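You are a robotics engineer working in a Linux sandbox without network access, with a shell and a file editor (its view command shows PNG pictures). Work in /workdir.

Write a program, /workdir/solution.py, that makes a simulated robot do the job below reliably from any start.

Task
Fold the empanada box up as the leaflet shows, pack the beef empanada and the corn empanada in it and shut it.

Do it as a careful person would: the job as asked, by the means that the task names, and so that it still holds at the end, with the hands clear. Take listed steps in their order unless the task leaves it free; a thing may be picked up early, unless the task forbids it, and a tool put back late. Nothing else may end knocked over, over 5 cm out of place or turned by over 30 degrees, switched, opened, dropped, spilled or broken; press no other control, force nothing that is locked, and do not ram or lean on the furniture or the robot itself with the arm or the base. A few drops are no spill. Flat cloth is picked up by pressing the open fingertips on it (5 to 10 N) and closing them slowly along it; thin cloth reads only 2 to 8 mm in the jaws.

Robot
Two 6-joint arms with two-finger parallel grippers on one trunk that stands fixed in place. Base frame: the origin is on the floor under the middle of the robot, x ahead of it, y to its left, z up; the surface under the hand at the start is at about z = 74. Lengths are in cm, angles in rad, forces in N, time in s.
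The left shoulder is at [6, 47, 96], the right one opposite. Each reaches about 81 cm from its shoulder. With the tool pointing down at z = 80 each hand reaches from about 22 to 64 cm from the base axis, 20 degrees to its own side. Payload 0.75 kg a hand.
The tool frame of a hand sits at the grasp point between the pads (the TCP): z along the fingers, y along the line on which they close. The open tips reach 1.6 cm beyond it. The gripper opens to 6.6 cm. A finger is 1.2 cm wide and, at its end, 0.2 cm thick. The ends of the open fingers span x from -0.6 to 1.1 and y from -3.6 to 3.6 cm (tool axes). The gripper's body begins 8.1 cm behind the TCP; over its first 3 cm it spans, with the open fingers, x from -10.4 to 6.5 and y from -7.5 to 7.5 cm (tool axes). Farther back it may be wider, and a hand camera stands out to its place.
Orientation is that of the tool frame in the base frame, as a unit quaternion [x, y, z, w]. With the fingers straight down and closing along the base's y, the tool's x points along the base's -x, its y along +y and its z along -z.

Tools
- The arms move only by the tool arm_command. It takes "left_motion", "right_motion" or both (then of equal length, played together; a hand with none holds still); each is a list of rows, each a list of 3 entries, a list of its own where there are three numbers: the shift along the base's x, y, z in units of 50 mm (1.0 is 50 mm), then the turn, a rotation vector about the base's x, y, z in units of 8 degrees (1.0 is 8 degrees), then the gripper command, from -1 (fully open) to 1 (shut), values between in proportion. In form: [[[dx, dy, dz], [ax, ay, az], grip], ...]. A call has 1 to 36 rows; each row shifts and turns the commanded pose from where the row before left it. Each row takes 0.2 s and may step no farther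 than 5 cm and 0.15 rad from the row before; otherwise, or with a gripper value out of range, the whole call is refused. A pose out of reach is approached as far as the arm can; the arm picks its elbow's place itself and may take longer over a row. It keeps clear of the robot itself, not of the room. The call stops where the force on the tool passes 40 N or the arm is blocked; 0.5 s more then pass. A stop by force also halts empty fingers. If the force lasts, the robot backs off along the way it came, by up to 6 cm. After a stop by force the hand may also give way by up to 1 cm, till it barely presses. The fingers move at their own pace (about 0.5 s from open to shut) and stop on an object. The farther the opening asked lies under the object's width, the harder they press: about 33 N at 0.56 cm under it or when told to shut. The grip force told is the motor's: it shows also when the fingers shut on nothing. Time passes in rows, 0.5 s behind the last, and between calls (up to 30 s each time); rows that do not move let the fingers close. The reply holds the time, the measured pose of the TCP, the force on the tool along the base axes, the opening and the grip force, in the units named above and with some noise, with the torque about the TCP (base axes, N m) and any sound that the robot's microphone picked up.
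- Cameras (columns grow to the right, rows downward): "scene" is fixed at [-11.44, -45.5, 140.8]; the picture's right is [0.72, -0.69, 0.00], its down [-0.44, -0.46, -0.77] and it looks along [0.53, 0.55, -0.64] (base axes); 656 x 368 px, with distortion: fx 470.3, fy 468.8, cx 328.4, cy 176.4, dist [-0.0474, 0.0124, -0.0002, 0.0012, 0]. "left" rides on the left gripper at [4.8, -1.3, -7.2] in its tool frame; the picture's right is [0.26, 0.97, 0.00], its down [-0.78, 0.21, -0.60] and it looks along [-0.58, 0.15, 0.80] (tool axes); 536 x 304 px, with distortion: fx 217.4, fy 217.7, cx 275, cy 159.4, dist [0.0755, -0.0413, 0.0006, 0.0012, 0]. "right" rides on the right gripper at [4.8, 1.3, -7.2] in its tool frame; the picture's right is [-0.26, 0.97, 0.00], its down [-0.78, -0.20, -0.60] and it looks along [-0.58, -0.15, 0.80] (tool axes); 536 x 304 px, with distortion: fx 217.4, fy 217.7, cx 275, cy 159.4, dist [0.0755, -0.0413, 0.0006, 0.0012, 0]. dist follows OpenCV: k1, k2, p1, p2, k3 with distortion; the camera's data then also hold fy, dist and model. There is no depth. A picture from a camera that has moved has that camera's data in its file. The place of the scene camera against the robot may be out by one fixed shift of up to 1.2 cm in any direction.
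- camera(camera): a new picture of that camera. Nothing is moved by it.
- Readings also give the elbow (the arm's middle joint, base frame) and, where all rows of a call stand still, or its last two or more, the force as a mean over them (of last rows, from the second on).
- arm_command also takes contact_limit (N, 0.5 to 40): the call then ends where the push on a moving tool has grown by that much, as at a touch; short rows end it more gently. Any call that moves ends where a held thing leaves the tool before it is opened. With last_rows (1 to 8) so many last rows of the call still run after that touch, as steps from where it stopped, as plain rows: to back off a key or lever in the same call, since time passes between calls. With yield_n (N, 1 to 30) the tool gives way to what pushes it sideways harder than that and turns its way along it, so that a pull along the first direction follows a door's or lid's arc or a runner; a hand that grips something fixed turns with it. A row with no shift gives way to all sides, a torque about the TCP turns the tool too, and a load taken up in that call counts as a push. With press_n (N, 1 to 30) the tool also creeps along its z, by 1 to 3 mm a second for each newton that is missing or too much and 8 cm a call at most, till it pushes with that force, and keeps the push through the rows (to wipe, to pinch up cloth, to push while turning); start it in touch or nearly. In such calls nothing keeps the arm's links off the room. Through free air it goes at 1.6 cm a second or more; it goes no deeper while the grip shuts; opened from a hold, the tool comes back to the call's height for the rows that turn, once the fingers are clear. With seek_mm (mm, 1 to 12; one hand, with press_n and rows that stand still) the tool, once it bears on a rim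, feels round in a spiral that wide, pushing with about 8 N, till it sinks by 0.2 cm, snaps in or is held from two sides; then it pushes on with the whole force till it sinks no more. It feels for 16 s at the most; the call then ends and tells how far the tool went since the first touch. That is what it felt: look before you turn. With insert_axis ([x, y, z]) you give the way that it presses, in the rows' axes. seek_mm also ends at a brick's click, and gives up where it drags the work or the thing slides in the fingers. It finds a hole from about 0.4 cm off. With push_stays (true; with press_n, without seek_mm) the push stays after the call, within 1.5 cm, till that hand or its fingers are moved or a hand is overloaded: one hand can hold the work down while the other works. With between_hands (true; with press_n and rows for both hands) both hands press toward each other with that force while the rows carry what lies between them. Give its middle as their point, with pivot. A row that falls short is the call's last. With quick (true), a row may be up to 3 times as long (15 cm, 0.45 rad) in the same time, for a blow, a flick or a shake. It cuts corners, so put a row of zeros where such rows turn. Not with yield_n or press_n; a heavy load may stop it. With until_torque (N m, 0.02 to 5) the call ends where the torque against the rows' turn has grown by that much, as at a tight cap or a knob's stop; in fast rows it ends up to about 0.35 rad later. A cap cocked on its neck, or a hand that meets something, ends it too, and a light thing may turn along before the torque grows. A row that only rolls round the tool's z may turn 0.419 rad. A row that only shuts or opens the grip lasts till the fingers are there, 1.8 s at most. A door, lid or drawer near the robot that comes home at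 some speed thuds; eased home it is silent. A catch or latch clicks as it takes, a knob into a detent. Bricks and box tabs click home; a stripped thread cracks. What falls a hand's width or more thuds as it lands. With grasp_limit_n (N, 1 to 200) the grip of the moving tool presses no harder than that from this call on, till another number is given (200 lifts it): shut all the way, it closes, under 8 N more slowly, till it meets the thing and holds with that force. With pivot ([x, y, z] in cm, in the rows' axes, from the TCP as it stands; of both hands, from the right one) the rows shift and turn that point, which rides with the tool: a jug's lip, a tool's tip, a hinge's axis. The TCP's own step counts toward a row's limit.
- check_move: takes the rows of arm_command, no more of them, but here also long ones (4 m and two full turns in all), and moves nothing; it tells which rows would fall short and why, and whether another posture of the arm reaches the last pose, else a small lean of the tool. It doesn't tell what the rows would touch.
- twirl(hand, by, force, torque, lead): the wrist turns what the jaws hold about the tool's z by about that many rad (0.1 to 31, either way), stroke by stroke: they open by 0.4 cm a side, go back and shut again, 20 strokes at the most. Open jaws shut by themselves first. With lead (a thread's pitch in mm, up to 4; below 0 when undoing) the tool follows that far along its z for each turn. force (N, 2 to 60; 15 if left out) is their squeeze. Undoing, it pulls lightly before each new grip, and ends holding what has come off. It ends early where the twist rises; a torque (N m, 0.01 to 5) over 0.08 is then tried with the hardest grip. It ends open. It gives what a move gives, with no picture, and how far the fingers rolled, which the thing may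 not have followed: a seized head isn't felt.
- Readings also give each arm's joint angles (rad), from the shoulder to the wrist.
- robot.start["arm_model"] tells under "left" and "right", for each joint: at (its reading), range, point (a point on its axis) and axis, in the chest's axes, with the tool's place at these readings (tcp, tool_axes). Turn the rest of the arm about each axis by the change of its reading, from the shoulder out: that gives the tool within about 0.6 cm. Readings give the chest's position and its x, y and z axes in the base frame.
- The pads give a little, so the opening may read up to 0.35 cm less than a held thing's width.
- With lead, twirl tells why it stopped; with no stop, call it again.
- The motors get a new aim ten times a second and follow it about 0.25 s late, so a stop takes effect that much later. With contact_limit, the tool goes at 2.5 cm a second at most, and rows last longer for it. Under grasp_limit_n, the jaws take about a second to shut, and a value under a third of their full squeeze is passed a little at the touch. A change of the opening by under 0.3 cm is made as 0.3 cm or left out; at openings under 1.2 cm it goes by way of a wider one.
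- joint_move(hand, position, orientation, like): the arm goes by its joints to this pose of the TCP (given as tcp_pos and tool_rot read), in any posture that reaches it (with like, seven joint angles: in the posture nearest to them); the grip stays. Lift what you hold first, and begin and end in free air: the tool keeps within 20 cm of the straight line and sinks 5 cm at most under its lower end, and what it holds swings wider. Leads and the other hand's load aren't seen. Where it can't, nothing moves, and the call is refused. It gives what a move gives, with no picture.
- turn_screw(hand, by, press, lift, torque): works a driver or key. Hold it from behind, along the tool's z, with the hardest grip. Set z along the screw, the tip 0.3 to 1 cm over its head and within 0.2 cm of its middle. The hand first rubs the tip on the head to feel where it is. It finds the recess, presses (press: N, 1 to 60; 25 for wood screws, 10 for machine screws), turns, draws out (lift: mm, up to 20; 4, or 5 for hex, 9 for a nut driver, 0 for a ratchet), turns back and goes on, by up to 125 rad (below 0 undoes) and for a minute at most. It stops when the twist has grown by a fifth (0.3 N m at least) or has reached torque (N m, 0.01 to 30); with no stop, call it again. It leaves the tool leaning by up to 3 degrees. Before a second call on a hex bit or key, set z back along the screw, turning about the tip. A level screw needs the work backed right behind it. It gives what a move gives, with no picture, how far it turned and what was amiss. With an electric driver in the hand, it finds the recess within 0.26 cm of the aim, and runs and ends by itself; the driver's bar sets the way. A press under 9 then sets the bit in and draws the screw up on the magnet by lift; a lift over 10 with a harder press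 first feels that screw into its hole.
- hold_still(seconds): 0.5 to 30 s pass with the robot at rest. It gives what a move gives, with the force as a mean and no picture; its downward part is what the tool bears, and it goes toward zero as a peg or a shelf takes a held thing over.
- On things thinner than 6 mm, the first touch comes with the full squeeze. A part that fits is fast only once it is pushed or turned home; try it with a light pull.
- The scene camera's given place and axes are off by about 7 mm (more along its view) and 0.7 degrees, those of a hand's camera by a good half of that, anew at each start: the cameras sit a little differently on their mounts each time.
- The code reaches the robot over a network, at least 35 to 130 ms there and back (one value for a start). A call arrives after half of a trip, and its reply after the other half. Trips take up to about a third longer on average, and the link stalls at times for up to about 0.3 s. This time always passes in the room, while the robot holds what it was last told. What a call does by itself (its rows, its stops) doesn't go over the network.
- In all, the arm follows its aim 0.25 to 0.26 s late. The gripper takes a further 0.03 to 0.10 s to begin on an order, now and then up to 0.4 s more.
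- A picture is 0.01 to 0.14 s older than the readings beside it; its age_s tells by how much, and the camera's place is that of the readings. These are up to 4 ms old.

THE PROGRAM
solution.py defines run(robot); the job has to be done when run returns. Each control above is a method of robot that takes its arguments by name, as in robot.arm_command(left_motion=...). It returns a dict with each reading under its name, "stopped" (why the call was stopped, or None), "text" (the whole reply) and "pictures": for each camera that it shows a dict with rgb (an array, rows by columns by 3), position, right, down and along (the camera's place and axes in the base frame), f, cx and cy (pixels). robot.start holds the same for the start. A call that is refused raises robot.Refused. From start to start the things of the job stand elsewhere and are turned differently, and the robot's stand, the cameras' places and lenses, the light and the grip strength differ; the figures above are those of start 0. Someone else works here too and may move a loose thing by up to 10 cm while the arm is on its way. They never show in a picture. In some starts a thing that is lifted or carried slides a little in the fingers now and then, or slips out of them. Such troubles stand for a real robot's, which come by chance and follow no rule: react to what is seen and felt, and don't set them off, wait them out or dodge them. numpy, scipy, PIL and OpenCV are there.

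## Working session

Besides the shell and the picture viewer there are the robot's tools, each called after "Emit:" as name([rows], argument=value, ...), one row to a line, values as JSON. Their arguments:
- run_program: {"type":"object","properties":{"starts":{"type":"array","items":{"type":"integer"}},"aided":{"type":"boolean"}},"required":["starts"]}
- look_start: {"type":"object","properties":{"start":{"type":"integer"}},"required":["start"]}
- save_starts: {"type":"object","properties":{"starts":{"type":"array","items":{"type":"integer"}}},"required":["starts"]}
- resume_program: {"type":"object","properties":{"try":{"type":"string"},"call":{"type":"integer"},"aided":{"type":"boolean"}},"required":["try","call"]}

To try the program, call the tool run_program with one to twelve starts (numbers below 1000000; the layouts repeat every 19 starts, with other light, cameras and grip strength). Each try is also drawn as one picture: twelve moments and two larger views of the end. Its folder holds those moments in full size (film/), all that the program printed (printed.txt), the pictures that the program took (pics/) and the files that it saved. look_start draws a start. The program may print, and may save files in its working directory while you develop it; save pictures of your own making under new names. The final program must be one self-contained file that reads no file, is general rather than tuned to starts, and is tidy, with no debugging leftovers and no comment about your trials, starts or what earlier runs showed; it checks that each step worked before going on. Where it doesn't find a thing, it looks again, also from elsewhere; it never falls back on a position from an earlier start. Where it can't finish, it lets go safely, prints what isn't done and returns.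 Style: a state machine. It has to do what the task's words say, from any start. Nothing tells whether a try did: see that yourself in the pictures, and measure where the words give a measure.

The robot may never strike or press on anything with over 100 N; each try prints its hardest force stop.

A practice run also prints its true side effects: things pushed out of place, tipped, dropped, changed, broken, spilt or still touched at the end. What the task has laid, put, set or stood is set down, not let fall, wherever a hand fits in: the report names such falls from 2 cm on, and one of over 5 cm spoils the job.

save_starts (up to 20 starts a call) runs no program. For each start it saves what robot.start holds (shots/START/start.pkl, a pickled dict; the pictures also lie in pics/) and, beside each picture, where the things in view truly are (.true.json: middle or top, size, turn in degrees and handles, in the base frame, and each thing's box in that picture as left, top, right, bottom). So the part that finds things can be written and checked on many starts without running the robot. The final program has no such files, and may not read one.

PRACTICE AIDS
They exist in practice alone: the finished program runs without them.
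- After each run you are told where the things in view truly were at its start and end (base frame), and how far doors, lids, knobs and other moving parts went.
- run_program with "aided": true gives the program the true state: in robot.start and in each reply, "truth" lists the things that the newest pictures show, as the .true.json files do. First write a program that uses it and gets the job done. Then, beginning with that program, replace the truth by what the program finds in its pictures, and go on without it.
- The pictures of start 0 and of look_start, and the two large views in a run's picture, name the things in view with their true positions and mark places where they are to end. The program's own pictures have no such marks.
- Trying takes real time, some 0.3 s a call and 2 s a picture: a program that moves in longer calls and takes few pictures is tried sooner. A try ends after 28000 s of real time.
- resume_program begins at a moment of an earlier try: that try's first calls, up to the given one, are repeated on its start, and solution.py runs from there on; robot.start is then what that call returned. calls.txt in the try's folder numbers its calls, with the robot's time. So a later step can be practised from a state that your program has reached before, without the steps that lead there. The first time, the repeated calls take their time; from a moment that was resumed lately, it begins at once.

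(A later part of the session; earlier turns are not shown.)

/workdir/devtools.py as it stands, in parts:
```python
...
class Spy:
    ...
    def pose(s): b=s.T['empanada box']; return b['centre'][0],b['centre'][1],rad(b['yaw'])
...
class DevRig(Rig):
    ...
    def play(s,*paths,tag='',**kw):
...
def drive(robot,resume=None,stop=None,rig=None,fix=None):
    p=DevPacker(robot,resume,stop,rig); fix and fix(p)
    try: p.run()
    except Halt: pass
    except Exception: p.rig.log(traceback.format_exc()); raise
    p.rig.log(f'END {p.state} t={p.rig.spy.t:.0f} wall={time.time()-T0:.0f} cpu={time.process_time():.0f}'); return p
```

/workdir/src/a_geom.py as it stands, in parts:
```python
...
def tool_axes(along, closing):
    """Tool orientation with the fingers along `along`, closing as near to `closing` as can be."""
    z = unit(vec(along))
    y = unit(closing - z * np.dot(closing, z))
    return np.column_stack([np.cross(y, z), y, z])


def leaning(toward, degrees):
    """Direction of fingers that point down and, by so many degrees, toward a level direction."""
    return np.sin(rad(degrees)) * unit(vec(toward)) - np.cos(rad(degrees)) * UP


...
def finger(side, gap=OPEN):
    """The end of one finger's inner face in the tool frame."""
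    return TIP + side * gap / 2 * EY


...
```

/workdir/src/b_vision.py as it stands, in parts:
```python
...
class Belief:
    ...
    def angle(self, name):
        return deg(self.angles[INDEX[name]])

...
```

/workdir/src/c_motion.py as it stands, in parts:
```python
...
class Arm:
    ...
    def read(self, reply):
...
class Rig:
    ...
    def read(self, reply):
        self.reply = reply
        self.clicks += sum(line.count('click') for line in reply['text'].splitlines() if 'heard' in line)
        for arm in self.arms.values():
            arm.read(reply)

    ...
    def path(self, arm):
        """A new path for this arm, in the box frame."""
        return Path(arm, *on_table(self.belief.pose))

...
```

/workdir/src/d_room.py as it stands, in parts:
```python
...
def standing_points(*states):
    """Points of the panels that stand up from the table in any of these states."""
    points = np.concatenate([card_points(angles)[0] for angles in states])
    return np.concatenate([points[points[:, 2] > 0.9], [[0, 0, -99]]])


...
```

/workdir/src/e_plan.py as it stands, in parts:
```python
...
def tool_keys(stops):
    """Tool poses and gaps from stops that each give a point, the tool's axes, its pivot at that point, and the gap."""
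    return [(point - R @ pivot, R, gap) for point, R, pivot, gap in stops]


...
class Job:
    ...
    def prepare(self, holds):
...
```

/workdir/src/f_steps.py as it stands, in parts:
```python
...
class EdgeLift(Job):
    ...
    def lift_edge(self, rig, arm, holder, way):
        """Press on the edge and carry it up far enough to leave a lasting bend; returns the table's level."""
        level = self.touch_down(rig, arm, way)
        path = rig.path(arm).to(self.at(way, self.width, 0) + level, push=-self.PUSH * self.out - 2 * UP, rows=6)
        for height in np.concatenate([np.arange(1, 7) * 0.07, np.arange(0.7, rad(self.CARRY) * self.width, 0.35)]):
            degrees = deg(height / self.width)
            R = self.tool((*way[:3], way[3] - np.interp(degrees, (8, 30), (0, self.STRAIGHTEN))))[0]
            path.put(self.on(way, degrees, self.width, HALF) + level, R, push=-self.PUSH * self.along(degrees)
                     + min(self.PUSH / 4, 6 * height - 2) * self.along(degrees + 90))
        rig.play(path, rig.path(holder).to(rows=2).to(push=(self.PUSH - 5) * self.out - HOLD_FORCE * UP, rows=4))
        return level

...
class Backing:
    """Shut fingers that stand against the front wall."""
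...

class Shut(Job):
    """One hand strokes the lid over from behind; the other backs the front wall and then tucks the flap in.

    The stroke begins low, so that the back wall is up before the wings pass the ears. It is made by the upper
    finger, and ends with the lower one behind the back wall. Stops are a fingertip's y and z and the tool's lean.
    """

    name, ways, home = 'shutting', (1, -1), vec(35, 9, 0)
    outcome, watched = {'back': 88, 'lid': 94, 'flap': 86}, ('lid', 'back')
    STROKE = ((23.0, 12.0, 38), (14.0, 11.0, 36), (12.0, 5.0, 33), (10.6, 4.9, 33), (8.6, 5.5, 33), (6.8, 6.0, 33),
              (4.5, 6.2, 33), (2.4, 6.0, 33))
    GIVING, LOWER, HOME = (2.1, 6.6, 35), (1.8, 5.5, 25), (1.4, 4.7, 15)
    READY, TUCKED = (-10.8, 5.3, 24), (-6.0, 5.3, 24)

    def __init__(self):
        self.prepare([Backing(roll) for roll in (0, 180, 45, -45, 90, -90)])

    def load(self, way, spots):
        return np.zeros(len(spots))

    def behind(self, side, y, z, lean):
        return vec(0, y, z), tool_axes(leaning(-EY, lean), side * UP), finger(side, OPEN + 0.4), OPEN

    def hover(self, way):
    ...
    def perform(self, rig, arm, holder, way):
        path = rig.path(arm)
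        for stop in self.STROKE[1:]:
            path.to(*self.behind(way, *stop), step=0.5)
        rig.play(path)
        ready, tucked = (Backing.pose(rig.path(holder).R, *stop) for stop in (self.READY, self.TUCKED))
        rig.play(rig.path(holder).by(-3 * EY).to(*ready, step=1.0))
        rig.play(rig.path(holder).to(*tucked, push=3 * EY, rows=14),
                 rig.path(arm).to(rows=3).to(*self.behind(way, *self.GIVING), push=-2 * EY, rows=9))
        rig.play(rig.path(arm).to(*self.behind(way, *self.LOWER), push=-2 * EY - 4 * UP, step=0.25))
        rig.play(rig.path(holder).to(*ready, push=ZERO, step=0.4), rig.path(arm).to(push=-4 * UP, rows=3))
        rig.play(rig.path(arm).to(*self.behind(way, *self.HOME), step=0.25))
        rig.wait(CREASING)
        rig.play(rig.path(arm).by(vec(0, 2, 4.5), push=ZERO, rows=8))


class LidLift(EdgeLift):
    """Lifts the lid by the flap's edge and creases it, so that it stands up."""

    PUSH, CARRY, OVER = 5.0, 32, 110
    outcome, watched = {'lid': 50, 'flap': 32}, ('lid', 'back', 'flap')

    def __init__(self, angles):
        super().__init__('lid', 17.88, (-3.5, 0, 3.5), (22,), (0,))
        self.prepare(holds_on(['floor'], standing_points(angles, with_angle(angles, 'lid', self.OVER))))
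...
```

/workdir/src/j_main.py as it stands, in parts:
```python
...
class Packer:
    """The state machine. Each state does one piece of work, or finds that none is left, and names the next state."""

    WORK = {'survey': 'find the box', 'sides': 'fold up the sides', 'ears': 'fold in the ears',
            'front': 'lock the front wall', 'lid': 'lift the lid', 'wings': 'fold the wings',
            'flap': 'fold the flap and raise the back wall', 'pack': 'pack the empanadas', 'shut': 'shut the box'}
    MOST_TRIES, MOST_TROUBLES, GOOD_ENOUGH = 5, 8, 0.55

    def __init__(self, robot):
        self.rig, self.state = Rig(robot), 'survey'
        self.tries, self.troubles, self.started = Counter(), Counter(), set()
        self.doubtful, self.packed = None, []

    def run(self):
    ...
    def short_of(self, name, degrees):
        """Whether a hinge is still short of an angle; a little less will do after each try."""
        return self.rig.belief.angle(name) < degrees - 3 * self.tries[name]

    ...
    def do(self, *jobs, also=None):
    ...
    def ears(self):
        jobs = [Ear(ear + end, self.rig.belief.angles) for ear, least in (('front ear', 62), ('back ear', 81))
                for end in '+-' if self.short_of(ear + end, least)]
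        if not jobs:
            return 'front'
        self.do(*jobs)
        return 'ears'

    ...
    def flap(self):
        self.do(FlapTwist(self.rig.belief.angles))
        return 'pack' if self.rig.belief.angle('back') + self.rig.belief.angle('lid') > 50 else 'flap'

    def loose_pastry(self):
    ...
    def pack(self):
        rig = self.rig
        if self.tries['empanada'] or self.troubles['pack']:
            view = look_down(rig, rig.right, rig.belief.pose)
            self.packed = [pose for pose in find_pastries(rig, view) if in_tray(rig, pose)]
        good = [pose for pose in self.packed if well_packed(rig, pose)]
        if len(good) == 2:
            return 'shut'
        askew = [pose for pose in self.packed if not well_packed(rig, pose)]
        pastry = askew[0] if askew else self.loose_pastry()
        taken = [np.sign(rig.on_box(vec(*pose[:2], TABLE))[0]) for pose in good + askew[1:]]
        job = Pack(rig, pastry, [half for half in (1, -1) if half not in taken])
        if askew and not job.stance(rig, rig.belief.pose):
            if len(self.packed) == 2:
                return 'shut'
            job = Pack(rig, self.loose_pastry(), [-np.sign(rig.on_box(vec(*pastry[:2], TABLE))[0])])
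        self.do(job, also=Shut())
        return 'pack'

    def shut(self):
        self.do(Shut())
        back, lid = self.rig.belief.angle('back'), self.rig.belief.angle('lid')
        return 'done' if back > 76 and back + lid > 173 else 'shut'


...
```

```bash
cd /workdir && ls runs | tail -8; sed -n '/== 366/,/== 395/p' runs/058_start7/log.txt | cut -c1-230; sed -n '/== 450/,$p' runs/058_start7/log.txt | cut -c1-230
```

```text
052_start0
053_start0
054_start0
055_start0
056_start0
056_start7
057_start7
058_start7
== 366 wings t=1197 wall=939 cpu=39
== 366 flap t=1197 wall=939 cpu=39
MOVE left grip [8.2, 3.5, 1.8] to [34.2, 13.6],201 in 6
  368 fit l ok 121/124 d[0.04, -0.1],-0.2
368 CHECK_BOX err[0.1, -0.8],-0.3 T~80(84) L~40(49) Fl~28(1) Ef+~83(90) | 38.6,24.3,-179  cpu0
369 move_box |l e[0.07,-0.04,-0] 0.4 F[-2,1,5] o0.19/33 | 38.5,24.3,-179 
370 move_box |l e[-0.01,0.03,0.05] 0.2 F[-1,4,1] o0.18/34 | 34.1,14.4,-158 
371 move_box |l e[0.03,-0.05,0.05] 0.2 F[-1,-0,-2] | 34.1,14.4,-158 
  373 fit l ok 221/272 d[-0.1, 0.25],0.4
  374 fit s ok 244/248 d[0.01, -0.03],-0.1
374 INSPECT err[-0.0, -0.5],-0.9 T~80(84) L~42(49) Fl~27(1) Ef+~83(90) | 34.1,14.4,-158  cpu1
JOB FlapTwist flap 1.00 right (-18, 1) hold ([-0.0, 2.1], -18) at [34.1, 13.9],201 cpu4
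  376 fit l ok 25/27 d[0.06, -0.14],-0.3
  377 fit s ok 172/148 d[-0.01, 0.02],0.0
377 CHECK_BOX err[0.0, -0.6],-1.2 T~80(84) L~42(49) Fl~27(1) Ef+~83(90) | 34.1,14.4,-158  cpu0
378 run |l e[0.07,-0.4,-0.09] 0.7 F[3,-8,25] | 34.1,14.4,-158 
  380 fit r ok 70/78 d[-0.05, -0.21],0.1
380 CHECK_BOX err[-0.0, -0.9],-1.1 T~80(84) L~41(49) Fl~28(1) Ef+~83(90) | 34.1,14.4,-158  cpu0
381 perform |r e[-0.14,0.04,-0.26] 0.4 F[5,4,2] o0.19/33 | 34.1,14.4,-158 L=42 Fl=27
382 perform |r e[-0.16,-0.01,-0.18] 0.4 F[4,3,1] o0.19/33 | 34.1,14.4,-158 L=24 Fl=65
383 perform |r e[-0.16,-0.15,-0.14] 0.5 F[3,3,2] o0.19/33 | 34.1,14.3,-159 L=13 Fl=100
384 wait 34.1,14.3,-159 
385 perform |r e[-0.14,0.43,-0.3] 0.2 F[-5,-2,-1] o0.18/33 | 34.2,14.3,-159 L=47 Fl=38
386 perform |r e[-0.13,0.37,-0.97] 0.8 F[7,9,-6] o0.18/33 | 34.2,14.3,-159 B=41 L=45 Fl=17
387 wait 34.2,14.3,-159 B=42 L=44
388 perform |r e[-0.11,0.33,-0.45] 0.4 F[-10,-8,0] o0.18/33 | 34.2,14.3,-159 B=30 L=46 Fl=28
389 perform |r e[-0.08,0.21,-0.23] 0.2 F[6,6,-3] | 34.2,14.3,-159 B=18 L=36 Fl=34
391 run |l e[-0.05,-0.12,0.03] 0.2 F[0,-1,-3] | 34.2,14.2,-159 
  394 fit r ok 195/193 d[0.45, 0.29],0.6
  395 fit s ok 167/165 d[0.02, -0.03],-0.3
395 INSPECT err[0.3, -0.4],0.2 T~80(84) Ef+~83(90) | 34.2,14.2,-159  cpu4
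== 395 pack t=1285 wall=1105 cpu=48
== 450 shut t=1423 wall=1291 cpu=54
JOB Shut shutting 1.00 left -1 hold ([0.0, -8.0], 20) at [34.4, 12.0],360 cpu0
451 JUMP right [-0.001, 0.003, 0.006, 0.02, -0.003, -0.022]
  454 fit r BAD 15/26 d[0.0, 0.0],0.0
  455 fit s ok 103/117 d[-0.0, -0.1],-0.3
455 CHECK_BOX err[0.1, -0.6],-1.2 T~77(84) I~99(95) Ef+~82(90) | 34.3,12.5,1  cpu0
456 run |r e[-0.02,-0.05,0.05] 0.2 F[-3,-4,3] | 34.3,12.5,1 
  458 fit l BAD 4/7 d[0.0, 0.0],0.0
  459 fit s ok 53/56 d[0.02, 0.01],-0.4
459 CHECK_BOX err[0.1, -0.6],-1.5 T~77(84) I~99(95) Ef+~82(90) | 34.3,12.5,1  cpu0
461 perform |l e[0.22,0.51,0.15] 0.4 F[-6,9,7] | 34.6,11.9,1 B=93 L=67 Fl=37 Eb+=170 Eb-=168 W-=108
462 perform |r e[-0.1,0.01,-0.02] 0.1 F[-1,-2,-2] | 34.6,11.6,0 B=92 L=69 Eb-=169 W-=107
463 perform |r e[0.11,-0.15,0.07] 0.4 F[-5,-15,2] |l e[0.32,0.15,0.43] 0.6 F[1,6,2] | 34.6,11.2,0 I=94 B=91 L=58 Fl=118 Eb+=167 Eb-=166 W-=106
464 perform |l e[0.75,0.2,1.26] 1.7 F[-10,18,26] | 35.1,11.1,2 B=92 L=61 Fl=114 Eb+=168 Eb-=167
465 perform |r e[0.1,0.02,0.09] 0.5 F[4,6,-2] |l e[0.71,0.08,0.16] 1.1 F[1,4,5] | 35.1,11.1,2 T=85 B=88 L=81 Fl=93 S+=89 Eb+=172 Eb-=171
466 perform |l e[0.72,0.35,0.44] 1.3 F[-3,8,12] | 35.1,11.0,2 L=86 Fl=92 Eb-=172 W-=111
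467 wait 35.1,11.0,2 B=90 Fl=93 W-=115
468 perform |l e[-0.13,-0.03,0.1] 0.4 F[5,-3,-2] | 34.9,11.1,2 
470 run |r e[0.27,-0.16,0.06] 0.6 F[-0,-1,-2] | 34.9,11.1,2 
  473 fit l ok 179/166 d[0.87, -1.67],2.1
  474 fit s ok 237/251 d[-0.02, -0.04],-0.1
474 INSPECT err[0.3, -0.9],-0.5 T~77(85) I~99(94) Fl~86(93) Ef+~83(90) Eb+~91(172) Eb-~90(172) W-~101(115) | 34.9,11.1,2  cpu5
END done t=1507 wall=1439 cpu=60
```

```bash
cd /workdir && cat src/c_motion.py; grep -v ' fit ' runs/053*/log.txt | cut -c1-200 | tail -30
```

```text
# ---------------------------------------------------------------- moving

FULL_SQUEEZE = 200


class Trouble(Exception):
    """A step did not go as it should."""


class NoWay(Trouble):
    """A hand cannot get there; nothing has been moved."""


class Path:
    """True tool poses, one per row, each with a jaw gap and the force that the tool is to exert."""

    def __init__(self, arm, origin=ZERO, axes=np.eye(3)):
        self.arm, self.origin, self.axes, self.keys = arm, origin, axes, []
        p, R = arm.aim()
        self.p, self.R = (p - origin) @ axes, axes.T @ R
        self.gap, self.push, self.pivot = arm.gap, arm.push @ axes, arm.pivot

    def put(self, point, R, pivot=None, gap=None, push=None):
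        """One row that puts `pivot` (tool frame), where the push acts, at `point`."""
        self.pivot = self.pivot if pivot is None else pivot
        self.gap = self.gap if gap is None else gap
        self.push = self.push if push is None else vec(push)
        self.p, self.R = point - R @ self.pivot, R
        self.keys.append((self.origin + self.axes @ self.p, self.axes @ R, self.gap,
                          self.axes @ self.push, self.pivot))
        return self

    def to(self, point=None, R=None, pivot=None, gap=None, push=None, step=2.5, twist=0.1, rows=1):
        """A straight line of the pivot, with an even turn and an even change of the push."""
        pivot = self.pivot if pivot is None else pivot
        start, axes, force = self.p + self.R @ pivot, self.R, self.push
        shift = ZERO if point is None else point - start
        rotation = ZERO if R is None else rotvec(R @ axes.T)
        more = ZERO if push is None else vec(push) - force
        rows = int(np.ceil(max(rows, norm(shift) / step, norm(rotation) / twist)))
        for share in np.arange(1, rows + 1) / rows:
            self.put(start + share * shift, turn(share * rotation) @ axes, pivot, gap, force + share * more)
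        return self

    def by(self, shift, **options):
        return self.to(self.p + self.R @ self.pivot + shift, **options)


class Arm:
    """Turns true poses into rows, making up for the joints' friction, sag and softness."""

    def __init__(self, hand, belief):
        self.hand, self.belief = hand, belief
        self.gap, self.push, self.pivot, self.mounted, self.view = OPEN, ZERO, TIP, False, None

    def read(self, reply):
        self.read_p = vec(reply[self.hand + '_tcp_pos'])
        self.read_R = Rotation.from_quat(reply[self.hand + '_tool_rot']).as_matrix()
        self.q = inverse(self.hand, self.read_p, self.read_R)
        listed = np.delete(vec(reply[self.hand + '_joint angles']), 2)
        if not np.abs(self.q - listed).max() < 0.02:
            self.q = listed
        self.opening = reply[self.hand + '_opening']

    def pose(self):
        return self.belief.tool(self.hand, self.q)

    def point(self, pivot=TIP):
        p, R = self.pose()
        return p + R @ pivot

    def holds_card(self):
        return 0.08 < self.opening < 0.5

    def aim(self):
        return self.belief.tool(self.hand, self.aim_q)

    def lag(self, q):
        """How far the joints sag, and how far friction holds them back."""
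        weight = gravity_torques(self.hand, q)
        return (-weight * vec(0, 0.0029, 0.0024, 0.013, 0.027, 0),
                vec(0.0045, 0.003 + 0.0013 * abs(weight[1]), 0.0075, 0.0025, 0.0018, 0.004))

    def settle(self, commanded=None):
        """Aim at where the arm now is; `commanded` is the pose that the robot holds, if that has changed."""
        self.commanded = self.commanded if commanded is None else commanded
        self.aim_q, self.push = self.q, ZERO
        sag, band = self.lag(self.q)
        lead = np.nan_to_num(inverse(self.hand, *self.commanded) - self.q) - sag
        self.friction = np.clip(lead / band, -1, 1)
        self.rest = lead - band * self.friction

    def row(self, p, R, gap, push, pivot):
        """Shift and turn of the commanded pose that bring the tool to this true pose with this push."""
        self.key = p, R, gap, push, pivot
        q = self.belief.joints(self.hand, p, R)
        moved = q - self.aim_q
        self.friction = np.clip(self.friction + moved / 0.001, -1, 1)
        self.rest = self.rest * np.exp(-np.abs(moved) / 0.02)
        sag, band = self.lag(q)
        p, R, points, axes = linkage(self.hand, q)
        torques = np.cross(axes, p + R @ pivot - points) @ push / 100
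        p, R = linkage(self.hand, q + sag + band * self.friction + self.rest + torques / JOINT_STIFFNESS)[:2]
        shift, rotation = p - self.commanded[0], rotvec(R @ self.commanded[1].T)
        self.commanded, self.aim_q, self.gap, self.push, self.pivot = (p, R), q, gap, push, pivot
        return shift, rotation, 1 - 2 * gap / OPEN


class Rig:
    """The robot's two arms and three cameras."""

    def __init__(self, robot):
        self.robot, self.belief, self.room, self.wary = robot, Belief(), Room(), True
        self.clicks, self.squeeze, self.dead_ends = 0, FULL_SQUEEZE, []
        self.arms = {hand: Arm(hand, self.belief) for hand in SIGN}
        self.left, self.right = self.arms['left'], self.arms['right']
        self.read(robot.start)
        for arm in self.arms.values():
            arm.settle((arm.read_p, arm.read_R))

    def read(self, reply):
        self.reply = reply
        self.clicks += sum(line.count('click') for line in reply['text'].splitlines() if 'heard' in line)
        for arm in self.arms.values():
            arm.read(reply)

    def view(self, camera, picture=None):
        view = View(picture or self.robot.camera(camera=camera)['pictures'][camera])
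        view.camera = camera
        if camera in self.arms:
            arm = self.arms[camera]
            view.joints, view.mount = arm.q, (arm.read_R.T @ view.R, (view.t - arm.read_p) @ arm.read_R)
        self.hide_hands(view)
        if self.room.table is not None:
            R, eye = self.belief.camera(view)
            pixels = np.indices(view.light.shape)[::-1].reshape(2, -1).T
            view.backdrop = self.room.bare_table(eye, view.rays(pixels, R)).reshape(view.light.shape)
        return view

    def hide_hands(self, view):
        """Blank out the parts of a view that show the robot's hands."""
        R, t = self.belief.camera(view)
        mask = np.zeros(view.light.shape, np.uint8)
        for arm in self.arms.values():
            p, axes = arm.pose()
            if arm.hand == view.camera:
                for side in (1, -1):
                    corners = (FINGER_HULL + arm.opening / 2 * EY) * [1, side, 1]
                    pixels = view.project(p + corners @ axes.T, R, t)[0]
                    cv2.fillConvexPoly(mask, cv2.convexHull(pixels.round().astype(np.int32)), 1)
            else:
                pixels, depth = view.project(hand_balls(p, axes, arm.opening), R, t)
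                for pixel, distance, radius in zip(pixels, depth, RADII):
                    if distance > 2 * radius:
                        cv2.circle(mask, pixel.round().astype(int).tolist(), int(view.focal[0] * radius / distance), 1, -1)
        view.blank_out(mask)

    def path(self, arm):
        """A new path for this arm, in the box frame."""
        return Path(arm, *on_table(self.belief.pose))

    def on_box(self, point):
        origin, axes = on_table(self.belief.pose)
        return (point - origin) @ axes

    def play(self, *paths, holding=False):
        """Play paths together; raises Trouble where one is out of reach or is cut short.

        Card that leaves the fingers ends the paths only if a hand was meant to be `holding` it.
        """
        length = max(len(path.keys) for path in paths)
        keys = {path.arm: path.keys + path.keys[-1:] * (length - len(path.keys)) for path in paths}
        for arm, own in keys.items():
            q = self.belief.joints(arm.hand, *(vec([key[k] for key in own]) for k in (0, 1)), sag=False)
            if joint_margin(q, JOINT_SPARE).min() < 0:
                raise NoWay(f'out of the {arm.hand} arm\'s reach')
        for _ in range(6):
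            pressing = {arm: arm.key for arm in self.arms.values() if arm not in keys and arm.push.any()}
            done = self.send(keys)
            if done is None:
                return
            for arm in self.arms.values() if self.reply['stopped'] else keys:
                arm.settle(linkage(arm.hand, arm.q + arm.lag(arm.q)[0])[:2])
            if holding or 'left the tool' not in (self.reply['stopped'] or ''):
                break
            keys, length = {arm: own[done:] for arm, own in keys.items()}, length - done
            keys.update({arm: [key] * length for arm, key in pressing.items()})
        raise Trouble(self.reply['stopped'] or 'a move fell short')

    def send(self, keys):
        """Command the arms through these keys; None if all went well, else how many were done."""
        rows, numbers = {arm.hand + '_motion': [] for arm in keys}, []
        for number, moment in enumerate(zip(*keys.values())):
            steps = [arm.row(*key) for arm, key in zip(keys, moment)]
            parts = 1 + int(max(max(norm(shift) / 4.8, norm(rotation) / 0.143) for shift, rotation, _ in steps))
            numbers += [number] * parts
            for motion, (shift, rotation, grip) in zip(rows.values(), steps):
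                motion += [[(shift / 5 / parts).tolist(), (deg(rotation) / 8 / parts).tolist(), float(grip)]] * parts
        for first in range(0, len(numbers), 36):
            motions = {name: motion[first:first + 36] for name, motion in rows.items()}
            self.read(self.robot.arm_command(**motions, grasp_limit_n=self.squeeze))
            if self.reply['stopped'] or 'out of reach' in self.reply['text']:
                row = re.search(r'row (\d+)', self.reply['stopped'] or '')
                return numbers[min(first + (int(row[1]) - 1 if row else 35), len(numbers) - 1)]
        return None

    def wait(self, seconds):
        self.read(self.robot.hold_still(seconds=seconds))

    def jump(self, arm, q):
        """A move by the joints through free air, which also fixes the commanded pose."""
        p, R = linkage(arm.hand, q)[:2]
        self.read(self.robot.joint_move(hand=arm.hand, position=p.tolist(), like=np.insert(q, 2, 0).tolist(),
                                        orientation=Rotation.from_matrix(R).as_quat().tolist()))
        arm.settle((p, R))

    def clearance(self, points):
        """Distance of points from the table, the things on it and the standing parts of the box."""
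        gaps = np.minimum(self.room.clearance(points), points[..., 2] - TABLE)
        if self.belief.has_box:
            gaps = np.minimum(gaps, cKDTree(standing_points(self.belief.angles)).query(self.on_box(points))[0])
        return gaps

    def leeway(self, arm, joints, gap):
        """The least gap between a hand at these joint angles and the things round it or the other arm."""
        other = self.arms[OTHER[arm.hand]]
        balls = vec([hand_balls(*self.belief.tool(arm.hand, q), gap) for q in joints])
        gaps = self.clearance(balls)
        balls = np.concatenate([balls, [forearm_balls(arm.hand, q) for q in joints]], 1)
        others = np.concatenate([hand_balls(*other.pose(), other.gap), forearm_balls(other.hand, other.q)])
        radii = np.concatenate([RADII, [3.3] * 4])
        return min((gaps - RADII).min(), apart(balls, radii, others[None], radii).min())

    def travel(self, arm, p, R, gap=OPEN, pivot=TIP):
        """Through free air to a tool pose in the base frame, by the lowest way that keeps clear."""
        (p0, R0), best = arm.aim(), None
        for rise, drop in ((0, 0), (3, 3), (0, 8), (8, 0), (8, 8), (14, 14), (20, 20)):
            level = max(p0[2] + rise, p[2] + drop)
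            stops = vec([arm.aim_q, self.belief.joints(arm.hand, vec(*p0[:2], level if rise else p0[2]), R0),
                         self.belief.joints(arm.hand, vec(*p[:2], level if drop else p[2]), R),
                         self.belief.joints(arm.hand, p, R)])
            if joint_margin(stops[1:], JOINT_SPARE).min() < 0:
                continue
            joints = np.concatenate([np.linspace(a, b, 2 + int(np.abs((b - a) * [18, 18, 14, 9, 9, 8]).max()))[1:]
                                     for a, b in zip(stops, stops[1:]) if np.abs(b - a).max() > 0.02]
                                    + [stops[-1:]])
            leeway = min(self.leeway(arm, joints, max(gap, arm.gap)), 2.5)
            if best is None or leeway > best[0] + 0.3:
                best = leeway, joints
            if leeway >= 2.2:
                break
        if best is None or best[0] < min(0, self.leeway(arm, [arm.aim_q], max(gap, arm.gap)) - 0.3):
            raise NoWay(f'no free way for the {arm.hand} hand')
        path = Path(arm)
        for q in best[1]:
            there, axes = self.belief.tool(arm.hand, q)
            path.put(there + axes @ pivot, axes, pivot, gap, ZERO)
        self.play(path)
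        if np.abs((arm.q - arm.aim_q) * [1.5, 1.5, 1.2, 1, 1, 1]).max() > 0.022:
            self.jump(arm, arm.aim_q)
            self.play(Path(arm).to(p + R @ pivot, R, rows=2))

    def approach(self, arm, point, R, pivot, gap):
        """Travel till `pivot` is at a point of the box frame."""
        origin, axes = on_table(self.belief.pose)
        self.travel(arm, origin + axes @ (point - R @ pivot), axes @ R, gap, pivot)
449 finish |l e[0.06,-0.08,0.05] 0.5 F[-0,0,-3] | 44.0,8.2,128 
452 look l ok 193/193 d[0.39, 0.34],-0.1 err[0.5, 0.4],-0 | 44.0,8.2,128  | 
MOVE left [8.2, 3.5, 1.8] False [44.5, 8.6, 127.9] -> [34.0, 12.6, 177.9] 8
455 look l ok 33/31 d[-0.27, -0.19],0.1 err[0.2, 0.3],-0 | 44.0,8.2,128  | 
456 move_box |l e[0.2,-0.14,0.1] 0.4 F[-0,-0,6] o0.18/33 | 43.9,8.4,128 
457 move_box |l e[0.13,0.08,0.09] 0.3 F[-2,5,3] o0.18/33 | 33.9,12.3,178 
458 move_box |l e[-0.01,-0.02,0.14] 0.3 F[-1,1,-2] | 33.9,12.3,178 L=44
461 look l ok 135/145 d[-0.0, -0.22],0.1 err[0.1, 0.1],-0 | 33.9,12.3,178  | 
JOB flap 1.00 right (-18, 1) hold [-0.0, 2.1, 0.3] -18 [0.2, 0.3, -1.0]
464 begin |l e[0.2,-0.51,-0.11] 0.6 F[4,-4,26] | 33.9,12.3,178 
466 look r ok 90/95 d[0.12, 0.05],0.3 err[0.2, 0.2],0 | 33.9,12.3,178  | 
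467 perform |r e[0.01,-0.13,-0.1] 0.4 F[3,3,1] o0.18/33 | 33.9,12.3,178 Fl=24
468 perform |r e[0.02,-0.02,0.07] 0.2 F[3,5,3] o0.18/33 | 33.9,12.3,178 L=26 Fl=63
469 perform |r e[0.02,0.21,0.12] 0.4 F[3,6,2] o0.18/33 | 33.9,12.3,178 L=15 Fl=98
470 wait 33.9,12.3,178 Fl=99
471 perform |r e[-0.04,0.11,-0.07] 0.3 F[-2,-5,-1] o0.18/33 | 33.9,12.3,178 B=2.1 L=48 Fl=36
472 perform |r e[-0.13,0.14,-0.74] 0.8 F[3,12,-8] o0.18/33 | 33.9,12.3,178 B=52 L=33 Fl=18
473 wait 33.9,12.3,178 Fl=17
474 perform |r e[-0.1,0.01,-0.19] 0.3 F[-5,-11,-1] o0.18/33 | 33.9,12.3,178 B=39 L=38 Fl=27
475 perform |r e[0.08,0.18,0.03] 0.2 F[3,10,-3] | 33.9,12.3,178 B=25 L=39 Fl=34
477 finish |l e[-0.11,-0.15,-0.04] 0.3 F[1,-1,-2] | 33.9,12.3,178 
480 look l ok 134/131 d[0.16, 0.02],-0.1 err[0.4, 0.2],0 | 33.9,12.3,178  | 
MOVE left [-8.2, 3.5, 1.8] False [34.3, 12.5, 178.2] -> [29.8, 14.5, 178.2] 4
483 look l ok 103/92 d[-0.1, -0.1],-0.1 err[0.3, 0.1],0 | 33.9,12.3,178  | 
484 move_box |l e[0.03,-0.2,-0.1] 0.2 F[2,-2,3] o0.18/33 | 33.9,12.3,178 
485 move_box |l e[0.18,0.12,0.16] 0.3 F[4,-4,-3] o0.18/33 | 29.7,14.3,178 z0.1 t1 
486 move_box |l e[-0.13,-0.11,0.2] 0.3 F[1,0,-4] | 29.7,14.3,178 B=24
489 look l ok 86/97 d[0.02, -0.02],-0.1 err[0.1, 0.2],0 | 29.7,14.3,178  | 
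JOB lid 1.00 right 1 hold [0.0, -8.0, 2.2] 11.25 [0.0, 0.6, -0.8]
492 begin |l e[0.1,-0.06,0.06] 0.4 F[2,-2,2] | 29.7,14.3,178 
```

```bash
cd /workdir && python3 - <<'E'
import re
p='src/f_steps.py'; s=open(p).read()
s=s.replace('''    The stroke begins low, so that the back wall is up before the wings pass the ears. It is made by the upper
    finger, and ends with the lower one behind the back wall. Stops are a fingertip's y and z and the tool's lean.
''','''    The stroke begins low and drags upward, so that the back wall is up before the wings pass the ears. It is made by
    the upper finger, and ends with the lower one behind the back wall. Stops are a fingertip's y and z, the tool's
    lean and the jaws' gap.
''')
s=s.replace('''    STROKE = ((23.0, 12.0, 38), (14.0, 11.0, 36), (12.0, 5.0, 33), (10.6, 4.9, 33), (8.6, 5.5, 33), (6.8, 6.0, 33),
              (4.5, 6.2, 33), (2.4, 6.0, 33))
''','''    STROKE = ((23.0, 12.0, 38, 4), (15.0, 11.0, 38, 4), (12.6, 3.6, 38, 4), (11.0, 5.1, 36, 4), (8.8, 6.2, 33, 5),
              (6.8, 6.5, 33), (4.5, 6.4, 33), (2.4, 6.0, 33))
''')
s=s.replace('''    def behind(self, side, y, z, lean):
        return vec(0, y, z), tool_axes(leaning(-EY, lean), side * UP), finger(side, OPEN + 0.4), OPEN
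''','''    def behind(self, side, y, z, lean, gap=OPEN):
        return vec(0, y, z), tool_axes(leaning(-EY, lean), side * UP), finger(side, gap + 0.4), gap
''')
s=s.replace('''        path = rig.path(arm)
        for stop in self.STROKE[1:]:
            path.to(*self.behind(way, *stop), step=0.5)
        rig.play(path)
        ready,''','''        for stop in self.STROKE[1:]:
            rig.play(rig.path(arm).to(*self.behind(way, *stop), step=0.5))
        ready,''')
open(p,'w').write(s)
E
cat > solution.py <<'E'
import sys; sys.path.insert(0,'/workdir')
from devtools import *
def run(robot): drive(robot,('058_start7',450),stop=lambda p:p.tries['shutting']>=1 or sum(p.troubles.values())>=3)
E
```

```text
(no output)
```

Emit:
resume_program(try="058_start7", call=450, aided=true)

```text
start 7: the program ran to its end; ended at 1509 s after 30 calls; force stops 0; side effects: none; picture: runs/059_start7/film.png
truly, at the start (base frame, cm): empanada box middle [35.9, 8.4, 74.1], turned 9.0 degrees; beef empanada middle [34.5, -17.4, 76.1], turned -12.0 degrees; empanada box inside top [35.9, 8.6, 74.3], turned 9.0 degrees; corn empanada middle [31.2, -26.9, 76.1], turned -27.0 degrees; serving board middle [32.8, -22.1, 74.4], turned -19.0 degrees; empanada box back wall middle [34.3, 18.2, 74.1], turned to -0.0 degrees (shut 90.0, open 0.0); empanada box left side middle [25.6, 6.7, 74.1], turned to 0.0 degrees (shut 90.0, open 0.0); empanada box left back ear middle [24.0, 16.5, 74.1], turned to 0.0 degrees (shut 90.0, open 0.0); empanada box right side middle [46.2, 10.1, 74.1], turned to 0.0 degrees (shut 90.0, open 0.0); empanada box right back ear middle [44.6, 19.9, 74.1], turned to 0.0 degrees (shut 90.0, open 0.0); empanada box front wall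 middle [37.5, -1.4, 74.1], turned to -0.0 degrees (shut 90.0, open 0.0); empanada box lid middle [32.8, 27.5, 74.1], turned to 0.0 degrees (shut 90.0, open 0.0); empanada box left front ear middle [27.3, -3.3, 74.1], turned to -0.0 degrees (shut 90.0, open 0.0); empanada box wall top middle [38.0, -3.9, 74.1], turned to -0.0 degrees (shut 90.0, open 0.0); empanada box left lid wing middle [23.4, 26.2, 74.1], turned to 0.0 degrees (shut 90.0, open 0.0); empanada box inner wall middle [38.4, -6.4, 74.1], turned to 0.0 degrees (shut 90.0, open 0.0)
truly, at the end (base frame, cm): empanada box middle [34.9, 11.1, 74.1], turned 2.0 degrees; beef empanada middle [31.5, 9.6, 75.6], turned -63.0 degrees; serving board middle [32.8, -22.1, 74.4], turned -19.0 degrees; empanada box back wall middle [34.7, 18.9, 76.4], turned to 87.1 degrees (shut 90.0, open 0.0); empanada box lid middle [34.9, 11.9, 79.1], turned to 89.7 degrees (shut 90.0, open 0.0); empanada box left lid wing middle [27.9, 11.3, 77.5], turned to 116.3 degrees (shut 90.0, open 0.0); empanada box left side middle [26.7, 10.9, 76.4], turned to 88.6 degrees (shut 90.0, open 0.0); empanada box right side middle [43.1, 11.4, 76.4], turned to 88.6 degrees (shut 90.0, open 0.0); empanada box wall top middle [35.1, 3.8, 78.7], turned to 84.7 degrees (shut 90.0, open 0.0)
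truly, parts that move: empanada box back wall turns from 90 (shut) to 0 (open) degrees: -0 at the start, -0.2 to 89.4 on the way, 87.1 at the end; empanada box left side turns from 90 (shut) to 0 (open) degrees: 0 at the start, 0 to 89.1 on the way, 88.6 at the end; empanada box left back ear turns from 90 (shut) to 0 (open) degrees: 0 at the start, 0 to 172 on the way, 172 at the end; empanada box right side turns from 90 (shut) to 0 (open) degrees: 0 at the start, 0 to 89.5 on the way, 88.6 at the end; empanada box right back ear turns from 90 (shut) to 0 (open) degrees: 0 at the start, 0 to 172 on the way, 172 at the end; empanada box front wall turns from 90 (shut) to 0 (open) degrees: -0 at the start, -0 to 90.5 on the way, 89.3 at the end; empanada box lid turns from 90 (shut) to 0 (open) degrees: 0 at the start, 0 to 101.8 on the way, 89.7 at the end; empanada box left front ear turns from 90 (shut) to 0 (open) degrees: -0 at the start, -0 to -0 on the way, -0 at the end
The box is folded, packed and shut.
```

```bash
cd /workdir && cut -c1-200 runs/059_start7/log.txt; grep -n 'Eb' runs/058_start7/log.txt | cut -c1-160 | head -8
```

```text
450 JUMP left [-0.005, -0.0, 0.005, 0.002, -0.0, -0.004]
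451 JUMP right [0.004, -0.004, 0.013, -0.003, -0.017, 0.004]
== 452 shut t=1424 wall=931 cpu=1
JOB Shut shutting 1.00 left -1 hold ([0.0, -8.0], 20) at [34.4, 12.0],360 cpu0
  454 fit r BAD 16/29 d[0.0, 0.0],0.0
  455 fit s ok 101/120 d[0.0, -0.12],-0.2
455 CHECK_BOX err[0.1, -0.6],-1.1 T~77(84) I~99(95) Ef+~82(90) | 34.3,12.5,1 F=89 T=84 I=95 B=18 L=35 Fl=34 S+=90 S-=89 Eb+=90 Eb-=90 W-=100 cpu0
456 run |r e[-0.07,-0.05,0.09] 0.3 F[-2,-3,3] | 34.3,12.5,1 
  458 fit l BAD 0/5 d[0.0, 0.0],0.0
  459 fit s ok 49/50 d[0.03, 0.02],-0.1
459 CHECK_BOX err[0.1, -0.6],-1.2 T~77(84) I~99(95) Ef+~82(90) | 34.3,12.5,1  cpu0
460 perform |l e[-0.12,0.13,0.01] 0.3 F[-4,2,1] o3.98/0 | 34.3,12.5,1 B=22 L=50
461 perform |l e[0.11,0.02,0.36] 0.8 F[-5,3,10] o3.97/0 | 34.3,12.5,1 B=0 L=82 Fl=39
462 perform |l e[-0.08,0.23,-0.04] 0.5 F[-0,3,-4] o3.96/0 | 34.3,12.2,0 B=28 L=62
463 perform |l e[0.05,0.5,-0.1] 0.8 F[-2,3,-3] o4.93/0 | 34.4,12.2,0 B=38 L=78 Eb-=91
464 perform |l e[0.63,0.91,0.18] 1.3 F[-5,11,8] | 34.8,11.8,0 F=90 B=51 L=72 Eb+=117 Eb-=116
465 perform |l e[0.35,0.36,0.12] 0.8 F[-3,5,3] | 34.7,11.8,1 F=89 I=94 B=75 L=74 Eb+=164 Eb-=157 W-=114
466 perform |l e[0.3,0.33,0.05] 0.7 F[-3,5,4] | 34.7,11.8,1 B=89 Fl=40 Eb+=170 Eb-=169 W-=108
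467 perform |r e[-0.03,0.03,-0.12] 0.2 F[-1,-3,-2] | 34.7,11.7,1 W-=107
468 perform |r e[-0.04,-0,-0.06] 0.2 F[-5,-14,2] |l e[0.22,0.17,0.32] 0.3 F[1,5,1] | 34.7,11.4,1 B=88 L=65 Fl=116 Eb+=168 Eb-=167 W-=106
469 perform |l e[0.59,0.23,1.11] 1.4 F[-9,16,27] | 35.1,11.3,2 T=85 L=68 Fl=115 Eb+=169 Eb-=168
470 perform |r e[0.11,0.02,0.01] 0.5 F[4,6,-2] |l e[0.51,0.12,0.09] 0.9 F[-1,3,5] | 35.0,11.2,1 B=84 L=85 Fl=88 S+=89 Eb+=172 Eb-=172 W-=105
471 perform |l e[0.56,0.36,0.39] 1.0 F[-4,9,15] | 35.0,11.1,1 B=85 L=90 Fl=87 W-=112
472 wait 35.1,11.1,1 B=87 Fl=89 W-=116
473 perform |l e[-0.1,-0.13,-0.03] 0.6 F[3,-3,-2] | 34.9,11.1,2 
475 run |r e[0.4,-0.17,0.02] 0.6 F[-0,0,-3] | 34.9,11.1,2 
  478 fit l ok 178/163 d[0.81, -1.6],1.4
  479 fit s ok 211/246 d[-0.02, -0.01],0.1
479 INSPECT err[0.3, -0.8],-0.7 T~77(85) I~99(94) Ef+~83(90) Eb+~91(172) Eb-~90(172) W-~101(116) | 34.9,11.1,2  cpu4
END done t=1509 wall=1082 cpu=6
6:243 CHECK_BOX err[0.1, -0.7],-0.1  | 32.6,21.9,-180 F=89 T=83 I=96 S+=89 S-=89 Ef+=90 Ef-=90 Eb+=91 Eb-=90 cpu0
185:416 set_down |r e[0.28,0.2,0.03] 1.0 F[-1,-1,1] o5.42/0 | 34.4,12.5,1 Eb+=90
228:461 perform |l e[0.22,0.51,0.15] 0.4 F[-6,9,7] | 34.6,11.9,1 B=93 L=67 Fl=37 Eb+=170 Eb-=168 W-=108
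229:462 perform |r e[-0.1,0.01,-0.02] 0.1 F[-1,-2,-2] | 34.6,11.6,0 B=92 L=69 Eb-=169 W-=107
230:463 perform |r e[0.11,-0.15,0.07] 0.4 F[-5,-15,2] |l e[0.32,0.15,0.43] 0.6 F[1,6,2] | 34.6,11.2,0 I=94 B=91 L=58 Fl=118 Eb+=167 Eb-=166 W-=106
231:464 perform |l e[0.75,0.2,1.26] 1.7 F[-10,18,26] | 35.1,11.1,2 B=92 L=61 Fl=114 Eb+=168 Eb-=167
232:465 perform |r e[0.1,0.02,0.09] 0.5 F[4,6,-2] |l e[0.71,0.08,0.16] 1.1 F[1,4,5] | 35.1,11.1,2 T=85 B=88 L=81 Fl=93 S+=89 Eb+=172 Eb-=171
233:466 perform |l e[0.72,0.35,0.44] 1.3 F[-3,8,12] | 35.1,11.0,2 L=86 Fl=92 Eb-=172 W-=111
```

```bash
cd /workdir && python3 - <<'E'
p='src/f_steps.py'; s=open(p).read()
a=s.index('class Shut(Job):'); b=s.index('class LidLift(EdgeLift):')
s=s[:a]+'''class BackWall(Job):
    """One hand backs the front wall; the other's shut fingers go in under the back wall and push it upright.

    A stop is the upper fingertip's y and z, the tool's lean and the jaws' gap.
    """

    name, ways, home = 'back', (1, -1), vec(35, 9, 0)
    outcome, watched = {'back': 40, 'lid': 42}, ('lid', 'back')
    RAISE, PUSHES = ((12.0, 0.9, 42, 0), (10.4, 1.7, 40, 0), (9.3, 2.8, 37, 0), (8.1, 3.7, 35, 0)), (1, 8, 7, 5)
    FURTHER = ()

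    def __init__(self, angles):
        clear = max(standing_points(angles)[:, 1].max() + 1.5, 14)
        self.enter = (clear + 3, 10, 38, 0), (clear, 1.2, 42, 0)
        self.prepare([Backing(roll) for roll in (0, 180, 45, -45, 90, -90)])

    def load(self, way, spots):
        return np.zeros(len(spots))

    def behind(self, side, y, z, lean, gap=OPEN):
        return vec(0, y, z), tool_axes(leaning(-EY, lean), side * UP), finger(side, gap + 0.4), gap

    def hover(self, way):
        return self.behind(way, *self.enter[0])

    def keys(self, way):
        return tool_keys(self.behind(way, *stop) for stop in self.enter + self.RAISE + self.FURTHER)

    def push_up(self, rig, arm, holder, way):
        rig.play(rig.path(arm).to(*self.behind(way, *self.enter[1]), step=1.2))
        path, backing = rig.path(arm), rig.path(holder)
        for stop, force in zip(self.RAISE, self.PUSHES):
            path.to(*self.behind(way, *stop), push=-force * EY, step=0.5)
            backing.to(push=(force - 1) * EY, rows=len(path.keys) - len(backing.keys))
            rig.play(path, backing); path, backing = rig.path(arm), rig.path(holder)

    def perform(self, rig, arm, holder, way):
        self.push_up(rig, arm, holder, way)
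        path = rig.path(arm).to(*self.behind(way, 13.5, 2.5, 38, 0), push=ZERO, step=0.6)
        rig.play(path.to(*self.hover(way), step=1.5), rig.path(holder).to(push=ZERO, rows=4))


class Shut(BackWall):
    """Pushes the back wall up and strokes the lid over; the hand that backed the front wall then tucks the flap in.

    The stroke is made by the upper finger, and ends with the lower one behind the back wall.
    """

    name, outcome = 'shutting', {'back': 88, 'lid': 94, 'flap': 86}
    STROKE = ((8.2, 5.3, 33, 0), (6.8, 6.1, 33, 4), (4.5, 6.3, 33), (2.4, 6.0, 33))
    GIVING, LOWER, HOME = (2.1, 6.6, 35), (1.8, 5.5, 25), (1.4, 4.7, 15)
    READY, TUCKED = (-10.8, 5.3, 24), (-6.0, 5.3, 24)
    FURTHER = (*STROKE, LOWER, HOME)

    def perform(self, rig, arm, holder, way):
        self.push_up(rig, arm, holder, way)
        for stop in self.STROKE:
            rig.play(rig.path(arm).to(*self.behind(way, *stop), push=-2 * EY, step=0.5), rig.path(holder).to(push=EY, rows=3))
        ready, tucked = (Backing.pose(rig.path(holder).R, *stop) for stop in (self.READY, self.TUCKED))
        rig.play(rig.path(holder).by(-3 * EY, push=ZERO).to(*ready, step=1.0), rig.path(arm).to(push=ZERO))
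'''+s[s.index("        rig.play(rig.path(holder).to(*tucked, push=3"):b]+s[b:]
open(p,'w').write(s)
p='src/j_main.py'; s=open(p).read()
s=s.replace("also=Shut())","also=Shut(rig.belief.angles))").replace("self.do(Shut())","self.do(Shut(self.rig.belief.angles))")
s=s.replace("""'flap': 'fold the flap and raise the back wall', 'pack'""","""'flap': 'fold the flap', 'back': 'raise the back wall', 'pack'""")
s=s.replace("""        return 'pack' if self.rig.belief.angle('back') + self.rig.belief.angle('lid') > 50 else 'flap'
""","""        return 'flap' if self.short_of('back', 12) else 'back'

    def back(self):
        self.do(BackWall(self.rig.belief.angles))
        return 'back' if self.short_of('back', 30) else 'pack'
""")
open(p,'w').write(s)
E
cat > solution.py <<'E'
import sys; sys.path.insert(0,'/workdir')
from devtools import *
def run(robot): drive(robot,('058_start7',395),fix=lambda p:setattr(p,'state','back'),stop=lambda p:p.tries['shutting']>=1 or sum(p.troubles.values())>=3)
E
cat mock.py | head -60; cat feas.py
```

```text
"kinematic stand-in for the robot with perfect seeing, to test planning: python3 mock.py START..."
import sys,os,runpy,copy,traceback; sys.path.insert(0,'/workdir')
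from devtools import *
import devtools,vis0
class Mock:
    class Refused(Exception): pass
    def __init__(s,i):
        s.start=pickle.load(open(f'/workdir/shots/{i}/start.pkl','rb')); s.th={t['name']:t for t in vis0.startthings(i)}; s.room=pickle.load(open(f'/workdir/v/room{i}.pkl','rb'))
        s.start['truth']=[]; s.r={k:v for k,v in s.start.items() if k!='pictures'}; s.r['text']='heard: click'
        s.c={h:(vec(s.r[h+'_tcp_pos']),Rotation.from_quat(s.r[h+'_tool_rot']).as_matrix()) for h in SIGN}; s.rows=0; s.calls=0; s.pics=0; s.lim=200
        s.loose=[vec(*s.th[n]['centre'][:2],rad(s.th[n]['yaw'])) for n in ('beef empanada','corn empanada')]; s.packed=[]
    def reply(s):
        s.calls+=1; s.r['time_s']=s.rows*0.2
        for h,(p,R) in s.c.items():
            s.r[h+'_tcp_pos']=p.tolist(); s.r[h+'_tool_rot']=Rotation.from_matrix(R).as_quat().tolist(); s.r[h+'_joint angles']=np.insert(inverse(h,p,R),2,0).tolist()
        return dict(s.r)
    def arm_command(s,**k):
        s.lim=k.get('grasp_limit_n',s.lim)
        for h in SIGN:
            rows=k.get(h+'_motion') or []; assert len(rows)<=36
            for d,w,g in rows:
                assert norm(d)<=1 and norm(w)*rad(8)<=0.15 and -1<=g<=1,(d,w,g)
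                s.c[h]=(s.c[h][0]+5*vec(d),turn(vec(w)*rad(8))@s.c[h][1]); s.r[h+'_opening']=max(0.3 if s.lim>10 else 4.2,3.3*(1-g)); s.rows+=1
        return s.reply()
    def hold_still(s,seconds): s.rows+=5*seconds; return s.reply()
    def joint_move(s,hand,position,orientation,like): s.c[hand]=(vec(position),Rotation.from_quat(orientation).as_matrix()); return s.reply()
    def camera(s,camera): s.pics+=1; return dict(s.reply(),pictures={camera:None})
class MockRig(DevRig):
    def view(s,camera,picture=None):
        if picture is not None: s.__dict__.setdefault('first',{})[camera]=Rig.view(s,camera,picture)
        else: s.robot.camera(camera=camera)
        v=copy.copy(s.first[camera]); v.n=0; v.marks=types.SimpleNamespace(matched=np.ones(99,bool),hidden=np.zeros(99,bool))
        if camera in s.arms: a=s.arms[camera]; v.t=a.read_p+a.read_R@v.mount[1]
        return v
SET=Pack.set_down
def patch(m):
    def find(belief,*a): belief.expect_box(*m.room['box'],1,.1); return belief
    def room(rig,*a): rig.room.board,rig.room.leaflet,rig.room.table=m.room['board'],m.room['leaflet'],m.room['table']
    def down(s,rig,arm,way,frame,pose):
        SET(s,rig,arm,way,frame,pose)
        if pose==s.place: m.loose=[p for p in m.loose if norm((p-s.pastry)[:2])>1]; m.packed.append(vec(way[3]*3.2,0.6,0))
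    ORIG['match_box']=lambda *a:True; S.explain=lambda b,*a:b; S.find_box=find; S.map_room=room; Belief.calibrate_mount=lambda *a:True; S.locate_board=lambda *a:(m.room['board'],1)
    ORIG['find_pastries']=lambda rig,v:m.loose+[vec(*placed(rig.belief.pose,p[None])[0,:2],rig.belief.pose[2]+np.pi/2) for p in m.packed]; Pack.set_down=down
if __name__=='__main__':
  for i in sys.argv[1:]:
    os.makedirs(f'/tmp/mock/{i}',exist_ok=True); os.chdir(f'/tmp/mock/{i}'); m=Mock(int(i)); patch(m); t=time.time(); out=sys.stdout; sys.stdout=open('printed.txt','w')
    p=drive(m,rig=MockRig,stop=lambda p:sum(p.troubles.values())>=2); sys.stdout=out
    L=open('log.txt').read().split('\n')
    print(i,p.state,f'{m.rows*0.2:.0f}s {m.calls}c {m.pics}p cpu{time.time()-t:.0f}',' '.join('M' if l[:4]=='MOVE' else l[:90] if l[0]=='!' else l.split()[1][:2]+re.search(r' (\d\.\d)\d (.)',l).expand(r'\2\1') for l in L if l[:4] in('MOVE','JOB ') or l[:2]=='!!'),flush=True)
"offline feasibility helpers"
import sys; sys.path.insert(0,'/workdir')
from mock import *
def rig_of(i,angles={},pose=None):
    m=Mock(i); g=Rig(m); g.room.board,g.room.leaflet,g.room.table=m.room['board'],m.room['leaflet'],m.room['table']
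    g.belief.expect_box(*(m.room['box'] if pose is None else pose),1,.1); g.belief.expect_angles(angles); return g
def reach(g):
    here=g.belief.pose; ways=sorted([h for h in handles(g.belief.angles) if h.usable(g,here[None])[0]],key=lambda h:h.cost)[:14]
    c=Chart(g,not ways[0].pressed); cost=np.min([c.costs(h)[0] for h in ways],0); return c.poses[np.isfinite(cost)]
def best(g,job,poses):
    b=(0,None,None)
    for p in poses:
        s=job.stance(g,p,b[0])
        if s: b=(s[0],p,s)
        if b[0]>=1: break
    return f'{b[0]:.2f}'+(f'@{b[1][0]:.0f},{b[1][1]:.0f}{b[2][1][0]}' if b[0] else '')
```

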